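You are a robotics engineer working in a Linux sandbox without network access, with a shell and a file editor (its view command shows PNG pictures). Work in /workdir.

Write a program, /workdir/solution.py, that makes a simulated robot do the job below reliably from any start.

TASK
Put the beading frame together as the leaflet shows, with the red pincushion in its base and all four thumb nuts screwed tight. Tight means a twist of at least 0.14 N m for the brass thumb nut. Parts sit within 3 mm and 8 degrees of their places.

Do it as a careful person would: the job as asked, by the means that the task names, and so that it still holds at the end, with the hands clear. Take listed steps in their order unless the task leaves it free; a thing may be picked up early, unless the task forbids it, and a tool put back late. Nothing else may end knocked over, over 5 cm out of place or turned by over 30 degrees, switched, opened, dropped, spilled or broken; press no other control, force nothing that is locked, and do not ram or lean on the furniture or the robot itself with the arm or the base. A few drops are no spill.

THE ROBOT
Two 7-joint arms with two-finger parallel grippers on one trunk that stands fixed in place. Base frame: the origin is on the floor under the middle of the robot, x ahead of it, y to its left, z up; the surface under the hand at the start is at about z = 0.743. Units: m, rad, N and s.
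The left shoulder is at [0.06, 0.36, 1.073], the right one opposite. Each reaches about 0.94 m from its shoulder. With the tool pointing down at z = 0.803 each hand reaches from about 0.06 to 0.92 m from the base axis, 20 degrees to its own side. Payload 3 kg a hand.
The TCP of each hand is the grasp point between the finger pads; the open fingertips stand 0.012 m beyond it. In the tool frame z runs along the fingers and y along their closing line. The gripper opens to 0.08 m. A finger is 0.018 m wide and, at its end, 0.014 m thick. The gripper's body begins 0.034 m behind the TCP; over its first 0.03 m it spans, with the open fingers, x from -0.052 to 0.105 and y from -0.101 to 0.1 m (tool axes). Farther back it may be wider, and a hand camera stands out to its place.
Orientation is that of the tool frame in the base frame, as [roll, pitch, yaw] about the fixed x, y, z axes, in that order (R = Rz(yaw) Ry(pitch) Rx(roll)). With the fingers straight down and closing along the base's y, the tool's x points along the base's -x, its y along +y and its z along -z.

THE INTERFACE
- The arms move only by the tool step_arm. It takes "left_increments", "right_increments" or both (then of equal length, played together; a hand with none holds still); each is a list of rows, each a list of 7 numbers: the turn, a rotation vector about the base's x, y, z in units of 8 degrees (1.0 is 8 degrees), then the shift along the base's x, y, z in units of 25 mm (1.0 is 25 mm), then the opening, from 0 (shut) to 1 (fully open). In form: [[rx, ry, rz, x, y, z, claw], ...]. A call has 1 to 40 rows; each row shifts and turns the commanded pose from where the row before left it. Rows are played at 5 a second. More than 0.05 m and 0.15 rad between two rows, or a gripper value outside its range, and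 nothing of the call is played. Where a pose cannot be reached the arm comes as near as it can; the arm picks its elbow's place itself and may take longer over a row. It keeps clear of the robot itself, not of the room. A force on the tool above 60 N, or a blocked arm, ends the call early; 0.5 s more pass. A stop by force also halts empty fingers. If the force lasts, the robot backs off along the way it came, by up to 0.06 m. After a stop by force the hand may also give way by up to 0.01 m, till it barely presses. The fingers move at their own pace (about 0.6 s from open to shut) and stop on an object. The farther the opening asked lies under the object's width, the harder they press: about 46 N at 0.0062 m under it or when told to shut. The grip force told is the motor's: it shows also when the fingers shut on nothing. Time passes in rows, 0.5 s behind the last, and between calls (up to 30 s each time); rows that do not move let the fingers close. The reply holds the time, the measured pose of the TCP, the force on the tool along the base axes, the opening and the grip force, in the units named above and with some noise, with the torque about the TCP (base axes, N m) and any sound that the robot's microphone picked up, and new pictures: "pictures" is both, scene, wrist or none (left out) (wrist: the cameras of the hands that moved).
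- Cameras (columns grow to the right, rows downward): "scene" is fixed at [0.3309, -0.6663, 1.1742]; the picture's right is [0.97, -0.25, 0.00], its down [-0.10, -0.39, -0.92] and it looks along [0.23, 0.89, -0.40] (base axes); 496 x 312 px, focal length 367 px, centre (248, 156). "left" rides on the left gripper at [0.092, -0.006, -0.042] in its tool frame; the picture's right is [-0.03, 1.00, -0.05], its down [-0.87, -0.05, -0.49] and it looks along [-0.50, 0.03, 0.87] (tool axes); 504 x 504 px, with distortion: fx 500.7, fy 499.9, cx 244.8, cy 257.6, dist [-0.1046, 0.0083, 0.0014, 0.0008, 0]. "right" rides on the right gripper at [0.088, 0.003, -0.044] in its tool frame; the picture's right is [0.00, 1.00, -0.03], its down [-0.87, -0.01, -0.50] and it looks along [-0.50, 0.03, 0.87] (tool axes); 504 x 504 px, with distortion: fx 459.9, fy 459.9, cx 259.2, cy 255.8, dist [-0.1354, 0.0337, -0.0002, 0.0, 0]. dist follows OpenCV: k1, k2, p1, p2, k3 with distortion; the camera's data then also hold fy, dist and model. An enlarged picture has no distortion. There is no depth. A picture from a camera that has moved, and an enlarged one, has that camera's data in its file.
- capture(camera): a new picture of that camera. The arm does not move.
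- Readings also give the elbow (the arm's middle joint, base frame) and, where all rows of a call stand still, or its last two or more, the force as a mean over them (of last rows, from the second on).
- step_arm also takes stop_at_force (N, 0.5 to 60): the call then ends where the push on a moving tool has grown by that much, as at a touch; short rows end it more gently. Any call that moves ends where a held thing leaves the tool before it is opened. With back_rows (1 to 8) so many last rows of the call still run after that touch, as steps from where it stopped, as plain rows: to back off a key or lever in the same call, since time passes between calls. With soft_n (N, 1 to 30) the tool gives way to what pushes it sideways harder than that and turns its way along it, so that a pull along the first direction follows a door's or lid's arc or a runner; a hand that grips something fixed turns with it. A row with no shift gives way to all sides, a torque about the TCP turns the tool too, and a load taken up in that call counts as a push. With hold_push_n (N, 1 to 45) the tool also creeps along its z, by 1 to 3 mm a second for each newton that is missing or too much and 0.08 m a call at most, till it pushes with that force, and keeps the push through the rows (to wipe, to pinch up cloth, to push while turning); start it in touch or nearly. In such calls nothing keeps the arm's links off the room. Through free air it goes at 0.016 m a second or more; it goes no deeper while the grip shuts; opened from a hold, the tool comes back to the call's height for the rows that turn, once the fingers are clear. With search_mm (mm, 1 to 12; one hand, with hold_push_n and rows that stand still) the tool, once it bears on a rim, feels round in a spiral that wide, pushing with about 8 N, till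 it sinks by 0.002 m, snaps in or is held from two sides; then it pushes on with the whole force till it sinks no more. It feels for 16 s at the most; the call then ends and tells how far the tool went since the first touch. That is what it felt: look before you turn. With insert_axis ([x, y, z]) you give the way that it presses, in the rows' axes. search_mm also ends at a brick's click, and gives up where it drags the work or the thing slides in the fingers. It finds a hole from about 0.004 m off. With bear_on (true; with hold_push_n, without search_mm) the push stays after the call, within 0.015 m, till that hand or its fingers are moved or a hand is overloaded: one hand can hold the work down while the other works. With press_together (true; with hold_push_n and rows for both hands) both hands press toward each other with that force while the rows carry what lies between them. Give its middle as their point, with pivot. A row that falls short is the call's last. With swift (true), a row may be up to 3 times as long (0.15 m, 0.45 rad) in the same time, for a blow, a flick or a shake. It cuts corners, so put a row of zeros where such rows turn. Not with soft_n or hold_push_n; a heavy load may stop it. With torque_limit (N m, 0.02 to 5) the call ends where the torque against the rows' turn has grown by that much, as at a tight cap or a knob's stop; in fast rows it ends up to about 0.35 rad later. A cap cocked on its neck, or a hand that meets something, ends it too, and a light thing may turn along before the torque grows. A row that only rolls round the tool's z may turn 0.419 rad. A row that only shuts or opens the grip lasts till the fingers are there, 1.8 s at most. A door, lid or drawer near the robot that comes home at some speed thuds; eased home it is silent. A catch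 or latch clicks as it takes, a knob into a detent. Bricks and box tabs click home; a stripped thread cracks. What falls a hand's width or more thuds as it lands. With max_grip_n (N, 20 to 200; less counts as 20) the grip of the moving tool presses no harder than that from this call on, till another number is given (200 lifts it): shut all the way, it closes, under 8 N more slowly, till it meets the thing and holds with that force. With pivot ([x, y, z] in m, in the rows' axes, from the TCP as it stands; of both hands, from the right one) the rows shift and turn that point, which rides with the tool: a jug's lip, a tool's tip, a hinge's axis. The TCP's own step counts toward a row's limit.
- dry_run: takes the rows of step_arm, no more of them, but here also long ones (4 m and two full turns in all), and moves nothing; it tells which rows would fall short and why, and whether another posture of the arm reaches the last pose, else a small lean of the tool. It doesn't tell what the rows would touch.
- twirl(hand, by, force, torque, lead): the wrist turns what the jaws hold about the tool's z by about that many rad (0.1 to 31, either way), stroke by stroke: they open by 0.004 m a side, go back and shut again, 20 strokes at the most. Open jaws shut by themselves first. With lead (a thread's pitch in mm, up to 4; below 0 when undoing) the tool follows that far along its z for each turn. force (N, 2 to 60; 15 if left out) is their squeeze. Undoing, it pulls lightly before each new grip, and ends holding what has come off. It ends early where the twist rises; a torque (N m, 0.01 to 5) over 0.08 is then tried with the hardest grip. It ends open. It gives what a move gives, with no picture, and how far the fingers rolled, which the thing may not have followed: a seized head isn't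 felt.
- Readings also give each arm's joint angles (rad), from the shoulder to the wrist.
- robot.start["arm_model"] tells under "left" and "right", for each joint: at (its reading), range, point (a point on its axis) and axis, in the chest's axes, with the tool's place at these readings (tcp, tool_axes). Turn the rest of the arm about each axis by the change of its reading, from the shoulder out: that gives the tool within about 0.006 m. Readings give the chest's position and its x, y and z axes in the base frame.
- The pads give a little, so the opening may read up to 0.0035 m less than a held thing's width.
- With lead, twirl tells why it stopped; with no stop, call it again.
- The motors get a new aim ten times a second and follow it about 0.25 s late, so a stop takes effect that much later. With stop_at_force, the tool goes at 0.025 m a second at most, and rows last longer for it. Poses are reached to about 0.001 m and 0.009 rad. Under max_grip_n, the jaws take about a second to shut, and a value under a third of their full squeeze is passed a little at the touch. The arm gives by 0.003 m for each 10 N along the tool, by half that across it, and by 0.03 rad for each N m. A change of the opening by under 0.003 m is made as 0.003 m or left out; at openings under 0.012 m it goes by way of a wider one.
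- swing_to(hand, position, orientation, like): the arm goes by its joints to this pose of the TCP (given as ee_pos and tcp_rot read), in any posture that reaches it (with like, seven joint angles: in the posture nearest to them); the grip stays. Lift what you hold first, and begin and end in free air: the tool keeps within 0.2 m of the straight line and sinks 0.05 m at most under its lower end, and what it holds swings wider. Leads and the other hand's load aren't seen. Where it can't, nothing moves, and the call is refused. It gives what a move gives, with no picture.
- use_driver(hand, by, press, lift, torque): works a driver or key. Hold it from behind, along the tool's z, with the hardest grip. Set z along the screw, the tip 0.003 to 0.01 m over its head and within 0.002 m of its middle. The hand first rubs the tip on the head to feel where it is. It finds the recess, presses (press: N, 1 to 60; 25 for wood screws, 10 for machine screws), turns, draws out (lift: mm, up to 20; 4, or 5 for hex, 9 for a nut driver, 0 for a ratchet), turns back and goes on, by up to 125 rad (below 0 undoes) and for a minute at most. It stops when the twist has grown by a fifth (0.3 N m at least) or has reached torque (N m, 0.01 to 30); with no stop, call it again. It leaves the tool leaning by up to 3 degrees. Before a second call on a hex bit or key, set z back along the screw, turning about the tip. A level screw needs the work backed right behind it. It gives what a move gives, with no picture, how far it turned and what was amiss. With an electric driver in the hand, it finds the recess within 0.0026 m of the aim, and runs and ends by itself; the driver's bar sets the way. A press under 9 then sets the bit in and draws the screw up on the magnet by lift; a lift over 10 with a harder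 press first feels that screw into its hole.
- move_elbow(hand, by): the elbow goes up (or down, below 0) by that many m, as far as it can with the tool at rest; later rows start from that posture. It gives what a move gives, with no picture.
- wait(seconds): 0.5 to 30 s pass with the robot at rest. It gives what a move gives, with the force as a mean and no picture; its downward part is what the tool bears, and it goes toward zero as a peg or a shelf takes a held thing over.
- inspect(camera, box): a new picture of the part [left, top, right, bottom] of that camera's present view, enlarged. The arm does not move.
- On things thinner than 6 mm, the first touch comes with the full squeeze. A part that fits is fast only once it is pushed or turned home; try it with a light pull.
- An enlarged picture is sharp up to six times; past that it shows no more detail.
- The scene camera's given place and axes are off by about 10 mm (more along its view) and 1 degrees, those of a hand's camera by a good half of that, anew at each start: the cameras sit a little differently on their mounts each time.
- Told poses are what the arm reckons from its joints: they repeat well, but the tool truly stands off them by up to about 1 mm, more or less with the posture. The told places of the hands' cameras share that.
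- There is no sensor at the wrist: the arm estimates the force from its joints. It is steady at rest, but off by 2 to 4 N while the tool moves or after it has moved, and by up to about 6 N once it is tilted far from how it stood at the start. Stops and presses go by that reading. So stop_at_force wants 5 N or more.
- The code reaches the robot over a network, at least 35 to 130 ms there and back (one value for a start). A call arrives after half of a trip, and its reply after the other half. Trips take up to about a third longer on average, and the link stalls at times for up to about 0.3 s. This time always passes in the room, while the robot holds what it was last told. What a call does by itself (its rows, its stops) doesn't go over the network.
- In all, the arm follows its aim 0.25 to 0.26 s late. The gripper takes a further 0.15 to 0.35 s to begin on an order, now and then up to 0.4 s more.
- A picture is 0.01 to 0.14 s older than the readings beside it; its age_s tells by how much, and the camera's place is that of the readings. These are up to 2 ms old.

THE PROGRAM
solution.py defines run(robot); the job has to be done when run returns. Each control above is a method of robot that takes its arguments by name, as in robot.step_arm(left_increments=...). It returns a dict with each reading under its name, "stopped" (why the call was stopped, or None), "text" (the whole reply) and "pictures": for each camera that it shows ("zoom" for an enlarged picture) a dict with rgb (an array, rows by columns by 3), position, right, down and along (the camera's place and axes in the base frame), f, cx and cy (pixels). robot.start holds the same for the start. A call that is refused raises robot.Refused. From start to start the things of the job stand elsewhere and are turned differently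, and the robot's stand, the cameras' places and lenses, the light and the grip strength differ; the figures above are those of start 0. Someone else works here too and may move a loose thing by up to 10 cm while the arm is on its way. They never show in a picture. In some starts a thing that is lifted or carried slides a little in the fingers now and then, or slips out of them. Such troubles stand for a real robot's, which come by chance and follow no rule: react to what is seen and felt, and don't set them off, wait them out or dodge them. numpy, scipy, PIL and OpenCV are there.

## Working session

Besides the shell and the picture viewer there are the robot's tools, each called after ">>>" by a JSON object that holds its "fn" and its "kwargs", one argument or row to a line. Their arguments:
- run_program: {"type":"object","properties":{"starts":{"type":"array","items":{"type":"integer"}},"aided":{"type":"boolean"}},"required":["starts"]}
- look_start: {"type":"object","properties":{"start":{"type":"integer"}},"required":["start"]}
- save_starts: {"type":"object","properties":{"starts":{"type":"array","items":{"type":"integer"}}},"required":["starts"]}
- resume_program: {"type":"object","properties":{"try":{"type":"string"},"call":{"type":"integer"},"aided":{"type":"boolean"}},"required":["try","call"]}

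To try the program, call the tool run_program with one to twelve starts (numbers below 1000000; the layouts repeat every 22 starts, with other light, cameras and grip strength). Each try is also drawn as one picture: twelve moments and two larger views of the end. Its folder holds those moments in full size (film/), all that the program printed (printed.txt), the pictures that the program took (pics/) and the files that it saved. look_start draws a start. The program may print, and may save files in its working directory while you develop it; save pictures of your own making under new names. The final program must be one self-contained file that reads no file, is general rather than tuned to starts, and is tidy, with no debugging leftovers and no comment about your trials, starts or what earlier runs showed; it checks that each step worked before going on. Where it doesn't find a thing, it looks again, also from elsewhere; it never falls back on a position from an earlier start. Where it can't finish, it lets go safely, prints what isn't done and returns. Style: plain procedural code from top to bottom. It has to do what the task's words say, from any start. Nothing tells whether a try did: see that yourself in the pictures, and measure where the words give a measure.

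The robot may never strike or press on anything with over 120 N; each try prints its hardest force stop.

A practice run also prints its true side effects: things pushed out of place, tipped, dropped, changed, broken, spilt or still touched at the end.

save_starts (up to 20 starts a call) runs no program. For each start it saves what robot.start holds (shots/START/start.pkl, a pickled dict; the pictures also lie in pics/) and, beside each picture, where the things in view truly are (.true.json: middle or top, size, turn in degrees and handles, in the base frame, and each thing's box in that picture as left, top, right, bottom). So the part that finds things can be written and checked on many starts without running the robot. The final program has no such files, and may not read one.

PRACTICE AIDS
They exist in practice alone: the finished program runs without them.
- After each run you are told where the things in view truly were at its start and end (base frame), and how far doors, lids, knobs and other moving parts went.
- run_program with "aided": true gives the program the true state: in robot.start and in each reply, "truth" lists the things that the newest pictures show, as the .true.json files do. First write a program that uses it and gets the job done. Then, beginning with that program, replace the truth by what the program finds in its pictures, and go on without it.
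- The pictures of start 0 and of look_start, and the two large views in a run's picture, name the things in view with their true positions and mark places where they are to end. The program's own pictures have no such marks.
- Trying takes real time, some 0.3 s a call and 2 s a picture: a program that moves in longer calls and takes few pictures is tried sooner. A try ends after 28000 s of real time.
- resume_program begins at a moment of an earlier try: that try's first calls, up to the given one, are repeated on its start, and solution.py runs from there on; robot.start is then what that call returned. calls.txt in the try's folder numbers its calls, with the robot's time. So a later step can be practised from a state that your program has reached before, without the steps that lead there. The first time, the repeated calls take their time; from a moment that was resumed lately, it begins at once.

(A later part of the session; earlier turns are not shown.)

```bash
cd /workdir && cat src/80_nuts.py src/90_main.py
```

```text
# ---------------------------------------------------------------- screwing the nuts down

PITCH = 1 * MM
# A nut runs freely for more than this many radians before it meets the roller.
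FREE_RUN = 29.0
TIGHT = 0.14
STROKE_STEP = 2 * np.pi / FOLDS["nut"]


def in_steps(start, end, step):
    return np.linspace(start, end, int(abs(end - start) / step) + 2)[1:]


def start_thread(job, target):
    """Turns the held nut onto the stud that it touches, with a light push. Gives the angle."""
    hand = job["held"]["hand"]
    tools, costs = carrying_poses(job, target)
    present = length(turn_vector(rot_of(tools) @ rot_of(job["aim"][hand]).T)).argmin()
    angles = in_steps(0, np.cumprod(np.roll(costs < HOPELESS, -present)[1:15]).sum() * STROKE_STEP, 0.08)
    tool = shifted(tools[present], (job["aim"][hand][2, 3] - tools[present, 2, 3] - 1.2 * MM) * Z)
    path = shifted(spun(tool, place_of(target), angles), -np.outer(angles / (2 * np.pi) * PITCH, Z))
    follow(job, hand, path, exact=False, max_grip_n=20)
    return angles[-1]


def plan_stroke(job, hand, seated):
    """The cost, the first tool pose and the angle of the best stroke, with the fingertips just above the roller."""
    rots = turn(np.arange(-60, 61, 7.5)[:, None] * DEG * Y) @ DOWN
    grasps = pose(-0.003 * rots[:, :, 2], rots)
    grasps = shifted(grasps, -apply(grasps, finger_points(0.0))[..., 2:].min(1) * Z)
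    tools = seated @ symmetries("nut")[:, None] @ grasps
    costs = tool_costs(hand, tools, HOLDS["nut"][0] * MM, obstacles(job, {"kind": "nut", "frame": seated}), job["table"])[0]
    steps = stroke_lengths(costs[None])[0]
    totals = costs + np.take_along_axis(costs, (np.arange(len(costs))[:, None] + steps) % len(costs), 0) + 30 / np.maximum(steps, 0.5)
    best = np.unravel_index(totals.argmin(), totals.shape)
    return totals[best], tools[best], steps[best] * STROKE_STEP


def measure_nut(job, hand, seat, rot):
    """The pose that the nut on that stud has once it is down, and how far above that it is now."""
    views = look_at(job, hand, [part_points(job, seated_part(job, seat), 0.02)], rot, 2, nearest=0.15)
    tip, score = measure_stud(job, views, seat_frame(job, legs_under(job, seat)[0]))
    if score < 0.8 * SEEN:
        look_over(job, hand, place_of(job["base"]))
        raise RuntimeError("the frame is not where it was")
    seated = tip + (seat["local"][2, 3] - STUD_TIP * job["scale"]) * Z
    frame, score = max((fit(views, job["shapes"]["nut"], pose(seated + gap * Z), (3, 2, 1.5, 1, 1), SLACK["nut"])
                        for gap in (0, THREAD_LENGTH / 2, THREAD_LENGTH)), key=lambda found: found[1])
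    if not on_stud(frame, score, seated):
        frame, score = examine(job, views, "nut", pose(seated + 0.7 * THREAD_LENGTH * Z))
    if not on_stud(frame, score, seated):
        seat["doubts"] += 1
        if score > 1.5 * SEEN:
            job["loose"].append({"kind": "nut", "frame": frame, "score": score})
        if score > 1.5 * SEEN or seat["doubts"] > 1:
            give_up_seat(job, seat)
        look_over(job, hand, place_of(job["base"]))
        raise RuntimeError("the nut is not to be seen on its stud")
    return pose(at_height(place_of(frame), seated[2])), frame[2, 3] - seated[2]


def on_stud(frame, score, seated):
    return score > SEEN and length(place_of(frame)[:2] - seated[:2]) < 0.004 and frame[2, 2] > np.cos(15 * DEG)


def make_stroke(job, hand, tool, path, grip, torque_limit):
    """Grips the nut, turns it and lets go. Gives the angle, and the twist that the fingers were relieved of."""
    opening, width = job["opening"][hand], HOLDS["nut"][0] * MM * job["scale"]
    settle(job, hand, tool, 0.7 * MM)
    try:
        set_opening(job, hand, 0.0, max_grip_n=grip)
        if abs(job["now"][hand + "_grip_width"] - width) > 0.005:
            raise RuntimeError("the fingers did not close on the nut as they should")
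        follow(job, hand, path, torque_limit=torque_limit)
        twist = job["now"][hand + "_torque"][2]
    finally:
        set_opening(job, hand, opening, exact=False)
    angle = wrap(-turn_vector(rot_of(job["aim"][hand]) @ rot_of(tool).T)[2] - 2.5) + 2.5
    return angle, twist - job["now"][hand + "_torque"][2]


def is_tight(twists):
    """Whether the nut has stood well over the twist asked for three times, or that twist many times."""
    return sum(twist > 1.5 * TIGHT for twist in twists[-9:]) >= 3 or len(twists) >= 18 and sorted(twists)[-6] > TIGHT


def screw_down(job, hand, seat, tool, centre, stroke):
    """Long strokes with a light grip, and short firm ones that press the loose base down. Gives the twists of the firm ones."""
    quick, limit = 0.38 if tool[2, 2] < -0.9999 else 0.135, max(seat["turned"], FREE_RUN) + 40
    twists, angle, firm = [], 0.0, seat["turned"] > FREE_RUN
    # The pads hold best on the flats of the knurl, so the firm strokes begin at several angles.
    starts = itertools.cycle(spun(shifted(tool, 0.0015 * Z), centre, (0, 0.115, 0.23)))
    while not is_tight(twists) and seat["turned"] < limit:
        if angle > 0.3:
            follow(job, hand, spun(job["aim"][hand], centre, -in_steps(0, angle, quick)), exact=False)
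            lift_elbow(job, hand)
        if firm:
            start = next(starts)
            angle, twist = make_stroke(job, hand, start, spun(shifted(start, -0.003 * Z), centre, in_steps(0, 0.14, 0.013)), 200, 0.3)
            twists = twists + [twist] if max(twists[-2:] + [twist]) > 0.55 * TIGHT else []
        else:
            free = seat["turned"] + stroke < FREE_RUN
            angle, _ = make_stroke(job, hand, shifted(tool, 0.8 * PITCH * Z * free),
                                   spun(tool, centre, in_steps(0, stroke, quick if free else 0.135)), 20, 0.45 if free else 0.27)
        seat["turned"] += max(angle, 0.5)
        firm = bool(twists) or not firm and seat["turned"] > FREE_RUN
    return twists


def tighten(job, seat):
    """Screws a started nut down. It is done once it has stood the twist and is then seen to be down."""
    plans = {hand: plan_stroke(job, hand, seat_frame(job, seat)) for hand in HANDS}
    hand = min(HANDS, key=lambda hand: plans[hand][0] + 0.8 * parked(job, hand))
    park(job, OTHER[hand])
    seated, gap = measure_nut(job, hand, seat, rot_of(plans[hand][1]))
    if is_tight(twists := seat["twists"]):
        seat.update(done=gap < 0.0027, twists=[])
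        if not seat["done"]:
            raise RuntimeError("the nut binds before it is down")
        print(f"A nut is down and has stood {sorted(twists)[-3]:.2f} N m or more three times.")
        return
    if seat["turned"] > FREE_RUN and gap > 0.7 * THREAD_LENGTH:
        seat["turned"] = 0.0
    cost, tool, stroke = plan_stroke(job, hand, seated)
    if cost >= HOPELESS:
        look_over(job, hand, place_of(seated), remap=True)
        raise RuntimeError("there is no room to turn the nut")
    job["opening"][hand] = HOLDS["nut"][0] * MM * job["scale"] + 0.01
    travel(job, hand, raised(hand, tool, 0.03))
    try:
        if move(job, hand, tool, stop_at_force=10):
            raise RuntimeError("something kept the fingers from the nut")
        seat["twists"] = screw_down(job, hand, seat, tool, place_of(seated), stroke)
    finally:
        move(job, hand, raised(hand, job["aim"][hand], 0.05), exact=False)
    if not is_tight(seat["twists"]):
        raise RuntimeError("the nut has not become tight")


# ---------------------------------------------------------------- the job

MOST_STEPS, MOST_TROUBLES = 180, 40
SEARCH_PLACES = np.array([(0, 0, 0), (-0.22, 0, 0), (-0.2, -0.3, 0), (0.08, -0.3, 0), (-0.2, 0.3, 0), (0.08, 0.3, 0)])


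def list_seats(scale):
    """The places of the parts on the base, in the order of the leaflet."""
    corners = list(itertools.product((-95, 95), (-65, 65)))
    places = ([("cushion", 0, 0, 0, 0)] + [("leg", x, y, 0, 0) for x, y in corners] + [("slat", x, 0, 65, 90) for x in (-95, 95)]
              + [("roller", 0, y, 76, 0) for y in (-65, 65)] + [("nut", x, y, 89, 0) for x, y in corners])
    return [{"kind": kind, "local": pose(np.multiply(place, scale * MM), turn(heading * DEG * Z)), "filled": False, "done": False}
            for kind, *place, heading in places]


def get_to_know(job):
    """Finds the base, calibrates the cameras on it, and finds the parts and what stands round them."""
    for hand in HANDS:
        move(job, hand, within_reach(hand, shifted(job["aim"][hand], Z * (1.16 - job["aim"][hand][2, 3])), EASY_SPAN))
    views, base = survey(job)
    if base is None:
        raise RuntimeError("the base is not to be seen")
    closer = []
    for hand in ("right", "left"):
        park(job, OTHER[hand])
        closer += views_round_base(job, hand, base)
    if not calibrate(job, views + closer, base):
        raise RuntimeError("the cameras could not be calibrated on the base")
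    job.update(seats=list_seats(job["scale"]), loose=[], mistaken=[], searches=0, last_seen=place_of(job["base"]),
               grasps={kind: list_grasps(job, kind) for kind in COUNTS})
    look_over_table(job, views)
    job["first_seen"] = list(job["loose"])


def seek(job):
    """Looks for missing parts: where one was last seen, then over the whole table, then closely round the base."""
    count = job["searches"]
    job["searches"] += 1
    if count == 1:
        return look_over_table(job, survey(job)[0])
    place = job["last_seen"] if count in (0, 2) else place_of(job["base"]) + SEARCH_PLACES[(count - 3) % len(SEARCH_PLACES)]
    return look_over(job, "left" if place[1] > (0.25 if count == 2 else 0) else "right", place)


def next_step(job):
    if "maps" not in job:
        return get_to_know(job)
    if held := job["held"]:
        held["tries"] += 1
        fits = not held["stopover"] and carrying_poses(job, entry_frame(job, held["seat"]))[1].min() < HOPELESS
        return mount(job) if fits and held["tries"] <= 3 else set_aside(job)
    undone = [seat for seat in job["seats"] if not seat["done"]]
    if started := [seat for seat in undone if seat["filled"]]:
        return tighten(job, started[0])
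    seats = [seat for seat in undone if seat["kind"] == undone[0]["kind"]]
    parts = [part for part in job["loose"] if part["kind"] == undone[0]["kind"]]
    if len(parts) < len(seats) and job["searches"] < (3 if parts else 3 + len(SEARCH_PLACES)):
        return seek(job)
    if not parts:
        raise RuntimeError(f"a {undone[0]['kind']} is nowhere to be seen")
    plan = len(undone) == len(job["seats"]) - 1 and plan_clearing(job) or plan_next(job, parts, seats)
    return take(job, plan) if plan["cost"] < HOPELESS else reconsider(job, plan["part"])


def left_to_do(job):
    return [seat["kind"] for seat in job.get("seats") or list_seats(1.0) if not seat["done"]]


def succeeds(step, job, *arguments):
    try:
        step(job, *arguments)
    except (RuntimeError, ValueError, job["robot"].Refused) as trouble:
        print(f"Trouble: {trouble}.")
        return False
    return True


def run(robot):
    job, troubles = new_job(robot), 0
    for _ in range(MOST_STEPS):
        if not left_to_do(job) or troubles >= MOST_TROUBLES:
            break
        troubles += not succeeds(next_step, job)
    for _ in range(3):
        if job["held"]:
            succeeds(set_aside, job)
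    for hand in HANDS:
        succeeds(park, job, hand)
    print(f"Not done: {', '.join(left_to_do(job))}." if left_to_do(job) else "The frame is together and its four nuts are tight.")
```

```bash
cd /workdir && ls -d runs/* 2>/dev/null | tail -12; ls; cat tmp/pics.py; cat dev/drop.py; cat dev/run1.py; cat dev/cont.py
```

```text
runs/034_start156
runs/034_start160
runs/034_start165
runs/034_start171
runs/035_start202
runs/035_start205
runs/035_start206
runs/035_start210
runs/035_start213
runs/035_start214
runs/035_start217
runs/035_start218
__pycache__
build.sh
detail.txt
dev
log.txt
pics
runs
shots
solution.py
src
start0
tmp
views.seq
from lib import *
import json
def pics(R):
    out={}
    for p in glob.glob(run_dir(R)+'/pics/*_zoom.json'):
        j=json.load(open(p));out[int(os.path.basename(p).split('_')[0])]=(j,p[:-4]+'png')
    return dict(sorted(out.items()))
def target(j,z=.76):
    return on_level({'centre':np.array([j['cx'],j['cy']]),'f':j['f'],'frame':told_frame(j)},[252,252],z)
if __name__=='__main__':
    R,a,b=sys.argv[1],int(sys.argv[2]),int(sys.argv[3])
    for n,(j,p) in pics(R).items():
        if a<=n<=b: print(n,np.round(j['position'],2),np.round(target(j)[:2],2),round(j['f']))

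_rng=np.random.default_rng(int(_os.getcwd().split('start')[-1]))
_DROPS={k:int(_rng.integers(COUNTS[k])) for k in _rng.choice(list(COUNTS),3,replace=False,p=[.12,.24,.2,.2,.24])}
_cruise=cruise
def cruise(job,hand,path):
    held=holding(job,hand)
    if held and held['kind'] in _DROPS and sum(s['filled'] for s in job['seats'] if s['kind']==held['kind'])>=_DROPS[held['kind']]:
        pts=apply(path@held['frame'],job['shapes'][held['kind']]['points'][::5])
        top=job['maps']['wide'][cells_of(MAP,pts)].max(-1)-job['table']
        ok=np.flatnonzero(top<(.045 if held['kind'] in('slat','roller') else .022))
        if len(ok):
            k=_rng.choice(ok);del _DROPS[held['kind']];_cruise(job,hand,path[:k+1]);log('DROP',held['kind'],place_of(path[k])*1e3)
            set_opening(job,hand,held['width']+.012);set_opening(job,hand,0.)
    _cruise(job,hand,path)

_next=next_step;_run=run
def next_step(job):
    try: _next(job)
    except Exception as e:
        log('TROUBLE',repr(e));_TR['bad']=_TR.get('bad',0)+1
        if _TR['bad']>=13: raise KeyError('too many')
        raise
    finally: _save(job,f'ck{_N[0]}.pkl')
def print(*a,**k):
    import builtins
    builtins.print(*a,**k) if k else None if a[0].startswith('Trouble') else (log(*a),builtins.print(*a))
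def run(robot):
    try: _run(robot)
    except Exception:
        import traceback;log(traceback.format_exc()[-500:])
    import resource;log('peak MB',resource.getrusage(resource.RUSAGE_SELF).ru_maxrss//1024,'cpu %.0f'%_t.process_time())

def new_job(robot):
    s=_os.getcwd().split('start')[-1]
    job=_restore(robot,'/workdir/runs/%s_start%s/ck%d.pkl'%(_CK[s][0],s,_CK[s][1]))
    for p in job['loose']: p['failed']=[]
    return job
_left=left_to_do
def left_to_do(job):
    l=_left(job);return l if len(l)>_CK[_os.getcwd().split('start')[-1]][2] else []
```

```bash
cd /workdir && ls runs/035_start210; cat runs/035_start210/printed.txt; tail -150 runs/035_start210/calls.txt | cut -c1-110 | head -12; cd tmp; python pics.py 035_start210 0 9999 | tail -100 | awk 'NR%1==0' | cut -c1-70 | head -60; cat ../dev/log.py | head -70
```

```text
calls.txt
film
film.png
pics
printed.txt
solution.py
A nut is down and has stood 0.28 N m or more three times.
A nut is down and has stood 0.22 N m or more three times.
Trouble: the nut left the fingers.
Trouble: the nut lies otherwise than it seemed.
A nut is down and has stood 0.26 N m or more three times.
Trouble: the nut cannot be brought to its place.
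Trouble: the nut cannot be brought to its place.
Trouble: the nut is not where it was seen.
Trouble: the nut is not where it was seen.
Trouble: the nut is not where it was seen.
Trouble: the nut is not where it was seen.
Trouble: the nut is not where it was seen.
Trouble: the nut is not where it was seen.
Trouble: the nut is not where it was seen.
Trouble: the nut is not where it was seen.
Trouble: the nut is not where it was seen.
Trouble: the right hand did not get there: out of reach.
Trouble: the right hand did not get there: out of reach.
Trouble: the right hand did not get there: out of reach.
Trouble: the right hand did not get there: out of reach.
Trouble: the right hand did not get there: out of reach.
Trouble: the right hand did not get there: out of reach.
Trouble: the right hand did not get there: out of reach.
Trouble: the nut cannot be brought to its place.
Trouble: the nut is not where it was seen.
Trouble: the nut is not where it was seen.
Trouble: a nut is nowhere to be seen.
Trouble: a nut is nowhere to be seen.
Trouble: a nut is nowhere to be seen.
Trouble: a nut is nowhere to be seen.
Trouble: a nut is nowhere to be seen.
Trouble: a nut is nowhere to be seen.
Trouble: a nut is nowhere to be seen.
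Trouble: a nut is nowhere to be seen.
Trouble: a nut is nowhere to be seen.
Trouble: a nut is nowhere to be seen.
Trouble: a nut is nowhere to be seen.
Trouble: a nut is nowhere to be seen.
Trouble: a nut is nowhere to be seen.
Trouble: a nut is nowhere to be seen.
Trouble: a nut is nowhere to be seen.
Trouble: a nut is nowhere to be seen.
Trouble: a nut is nowhere to be seen.
Not done: nut.
1867 3208.6 s move_elbow
1868 3209.4 s step_arm
1869 3226.5 s step_arm
1870 3228.3 s move_elbow
1871 3229.1 s step_arm
1872 3230.5 s wait
1873 3230.6 s inspect
1874 3238.7 s step_arm
1875 3239.6 s move_elbow
1876 3240.6 s step_arm
1877 3251.7 s step_arm
1878 3253.8 s move_elbow
1559 [0.75 0.22 1.01] [0.84 0.14] 869
1564 [0.72 0.11 1.  ] [0.86 0.15] 931
1570 [0.82 0.44 1.13] [0.84 0.17] 643
1578 [ 0.7  -0.06  1.07] [0.82 0.09] 470
1591 [0.87 0.22 1.14] [0.84 0.15] 625
1600 [0.65 0.14 1.1 ] [0.8  0.16] 528
1605 [0.87 0.32 1.07] [1.07 0.13] 1542
1610 [0.82 0.07 1.08] [1.07 0.15] 1426
1615 [0.97 0.22 1.15] [1.06 0.14] 1551
1627 [0.72 0.23 1.08] [1.07 0.13] 581
1630 [ 0.76 -0.01  1.09] [1.01 0.1 ] 640
1642 [0.91 0.42 1.12] [1.03 0.18] 690
1651 [0.97 0.17 1.14] [1.   0.15] 609
1662 [ 0.91 -0.12  1.17] [ 1.   -0.04] 1513
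1666 [0.77 0.03 0.93] [ 1.   -0.05] 917
1669 [ 0.7  -0.15  1.05] [ 0.99 -0.03] 1467
1672 [ 0.61 -0.04  1.21] [ 0.94 -0.04] 831
1675 [ 0.85 -0.35  1.12] [ 0.94 -0.12] 620
1678 [0.55 0.03 1.15] [ 0.94 -0.06] 792
1681 [ 0.56 -0.22  1.3 ] [ 0.94 -0.05] 973
1684 [0.8  0.01 1.01] [ 0.98 -0.13] 1151
1688 [ 0.67 -0.13  1.05] [ 0.98 -0.12] 1548
1692 [ 0.73 -0.23  1.09] [ 0.97 -0.11] 1532
1697 [0.64 0.18 1.13] [ 0.91 -0.08] 694
1700 [ 0.55 -0.3   1.3 ] [ 0.94 -0.13] 981
1703 [ 0.66 -0.05  1.13] [ 0.93 -0.13] 656
1706 [ 0.66 -0.12  1.14] [ 0.93 -0.12] 663
1710 [ 0.9  -0.19  0.94] [ 0.96 -0.03] 841
1715 [ 0.96 -0.1   0.99] [ 0.97 -0.03] 941
1720 [ 0.66 -0.1   1.05] [ 0.96 -0.05] 1481
1723 [0.71 0.14 1.02] [0.9  0.03] 562
1726 [ 0.59 -0.12  1.21] [ 0.91 -0.03] 816
1729 [ 0.83 -0.35  1.12] [ 0.92 -0.12] 617
1732 [ 0.65 -0.04  1.14] [ 0.91 -0.04] 663
1743 [ 0.57 -0.05  1.07] [0.69 0.09] 466
1751 [0.78 0.43 1.13] [0.7  0.18] 672
1756 [0.51 0.23 1.28] [0.69 0.15] 807
1760 [0.52 0.07 1.29] [0.69 0.16] 783
1765 [0.68 0.02 0.88] [ 0.6  -0.04] 740
1768 [ 0.49 -0.1   0.98] [ 0.6  -0.07] 1038
1771 [ 0.55 -0.15  0.89] [ 0.6  -0.06] 768
1777 [0.4  0.08 1.07] [ 0.54 -0.03] 470
1782 [0.73 0.15 1.07] [ 0.62 -0.  ] 477
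1785 [ 0.52 -0.2   1.2 ] [ 0.62 -0.05] 579
1788 [ 0.49 -0.27  1.07] [ 0.59 -0.11] 493
1794 [0.28 0.24 1.07] [0.44 0.14] 498
1801 [0.58 0.37 1.07] [0.49 0.19] 518
1809 [ 0.45 -0.08  1.17] [0.5 0.1] 597
1812 [ 0.39 -0.07  1.07] [0.49 0.09] 492
1822 [ 0.55 -0.47  1.13] [ 0.52 -0.22] 613
1825 [ 0.84 -0.15  1.13] [ 0.58 -0.17] 637
1828 [ 0.27 -0.07  1.17] [ 0.48 -0.16] 660
1832 [ 0.26 -0.15  1.07] [ 0.47 -0.15] 529
1838 [ 0.91 -0.18  1.23] [ 0.81 -0.17] 661
1843 [ 0.78 -0.47  1.13] [ 0.78 -0.21] 666
1846 [ 0.49 -0.08  1.13] [ 0.76 -0.16] 654
1852 [ 0.59 -0.14  1.11] [ 0.77 -0.14] 530
1857 [ 0.97 -0.19  1.04] [ 0.99 -0.11] 1104
1867 [ 0.97 -0.19  1.04] [ 0.99 -0.11] 1096
1877 [ 0.97 -0.19  1.04] [ 0.99 -0.11] 1102


import pickle,time as _t,os as _os
np.set_printoptions(precision=1,suppress=True,linewidth=250)
_LOG=open('log.txt','w');_DET=open('detail.txt','w');_N=[0];_V=open('views.seq','wb');_T0=_t.time();_TR={}
_NM={'cushion':'red pincushion','leg':'frame leg','slat':'side slat','roller':'taped roller','nut':'brass thumb nut'}
def log(*a):
    print(_N[0],*a,file=_LOG,flush=True);print('##',*a,file=_DET,flush=True)
def _d(a,b):
    return '%s %s'%((place_of(b)-place_of(a))*1e3,turn_vector(rot_of(b)@rot_of(a).T)/DEG)
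_call=call
def call(job,control,**k):
    r=_call(job,control,**k);_N[0]+=1
    h=k.get('hand') or k.get('camera') or ('left' if 'left_increments' in k else 'right' if 'right_increments' in k else job.get('_h','left'));job['_h']=h
    ex=[l for l in r['text'].split('\n') if not l.startswith(('left_','right_','chest','left joints','right joints','clock','stops so far'))]
    if control!='inspect' and (control!='wait' or ex): print(_N[0],job['now'].get('clock'),control[:5],h[0],{a:(len(b) if 'incr' in a else b) for a,b in k.items()},np.array(job['now'][h+'_ee_pos'])*1e3,'F',job['now'][h+'_wrist_force'],'T',job['now'][h+'_torque'],'w',job['now'][h+'_grip_width'],ex,file=_DET,flush=True)
    for l in ex:
        if control!='inspect' and not any(s in l for s in('as much as was asked','so far','arm can: row 1','torque grew')): log('   !',l[:150])
    return r
_picture=picture
def picture(job,hand,*a,**k):
    v=_picture(job,hand,*a,**k);v['n']=_N[0];v['tool']=tool_pose(job,hand);v['truth']=job['now'].get('truth');v['held']=job['held'] and dict(job['held'])
    pickle.dump({k:(cv2.imencode('.png',x)[1] if k=='rgb' else np.packbits(x>0) if k=='open' else x) for k,x in v.items()},_V);_V.flush()
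    return v
def _wrap(name,after):
    f=globals()[name]
    def g(*a,**k):
        pre=a[0]['held']['frame'] if name=='check_hold' else None
        r=f(*a,**k);after(r if pre is None else pre,*a,**k);return r
    globals()[name]=g
_F=[None]
def _fit(r,*a,**k): _F.append(r);del _F[:-30]
_wrap('fit',_fit)
_wrap('examine',lambda r,job,v,kind,g:log('  examine',kind,(place_of(r[0])-place_of(g))*1e3,'tilt %.0f'%(np.arccos(np.clip(r[0][2,2],-1,1))/DEG),'%.2f'%r[1]))
_wrap('study',lambda *a:_TR.update(st=1))
_wrap('plan_move',lambda *a:0)
_wrap('reconsider',lambda *a:(_TR.pop('st',0),log('reconsidered')))
_wrap('best_move',lambda p,*a:_TR.pop('st',0) and log('TAKE',p['part']['kind'],p['hand'],place_of(p['tool'])*1e3,'cost %.1f tilt %.0f open %.0f'%(p['cost'],np.arccos(min(1,-p['tool'][2,2]))/DEG,p['opening']*1e3),'stopover' if p['stopover'] else ''))
_wrap('check_hold',lambda pre,job:log('  hold',_d(pre,job['held']['frame']),'%.2f'%_TR['h'],'w',job['now'][job['held']['hand']+'_grip_width']))
_wrap('measure_seat',lambda r,job,h,seat,rot:log('  seat',place_of(r)*1e3,_d(seat_frame(job,seat),r),'%.2f %.2f'%(_F[-2][1],_F[-1][1]),'tilt %.0f'%(np.arccos(min(1,-rot[2,2]))/DEG)))
_wrap('settle',lambda r,job,h,tool,*a,**k:print('   settled',r,_d(tool,tool_pose(job,h)),file=_DET))
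_wrap('lower',lambda r,job,tool,t,e:log('  lower',_d(tool,tool_pose(job,job['held']['hand']))))
_wrap('check_seat',lambda r,job,h,seat:log('  sits',_d(seat_frame(job,seat),_F[-1][0]),'%.2f'%_F[-1][1],'t',job['now']['clock'],'real %.0f'%(_t.time()-_T0)))
_wrap('take_stock',lambda r,job,*a:log('stock',place_of(job['base'])*1e3,'%.4f'%job['scale'],[(p['kind'][0],round(p['score']*100)) for p in job['loose']]))
_wrap('fit_hold',lambda r,*a:_TR.update(h=r[1]))
_wrap('start_thread',lambda r,*a:log('  started %.1f'%r))
_wrap('measure_nut',lambda r,job,h,seat,rot:log('  nut',h,(place_of(r[0])-place_of(seat_frame(job,seat)))*1e3,'gap %.1f turned %.1f tilt %.0f'%(r[1]*1e3,seat['turned'],np.arccos(min(1,-rot[2,2]))/DEG),_TR.pop('r',''),'t',job['now']['clock'],'real %.0f'%(_t.time()-_T0)))
_wrap('make_stroke',lambda r,*a:_TR.update(r=_TR.get('r','')+(' L%.1f:%.0f'%(r[0],r[1]*100) if a[4]==20 else ' %.0f'%(r[1]*100))))
def _save(job,name):
    pickle.dump({k:v for k,v in job.items() if k not in('robot','maps','shapes')}|{'things':np.float16(job.get('things',0))},open(name,'wb'))
def _restore(robot,path):
    job=pickle.load(open(path,'rb'));job['robot']=robot;job.setdefault('failures',[]);job.setdefault('first_seen',list(job['loose']));job['now'].update(robot.start);job['things']=np.float32(job['things'])
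    job['shapes']={k:make_shape(d,job['scale'],True) for k,d in DRAWINGS.items()};job['grasps']={k:list_grasps(job,k) for k in COUNTS};job['maps']=obstacles(job);_N[0]=int(path.split('ck')[-1][:-4]);return job
```

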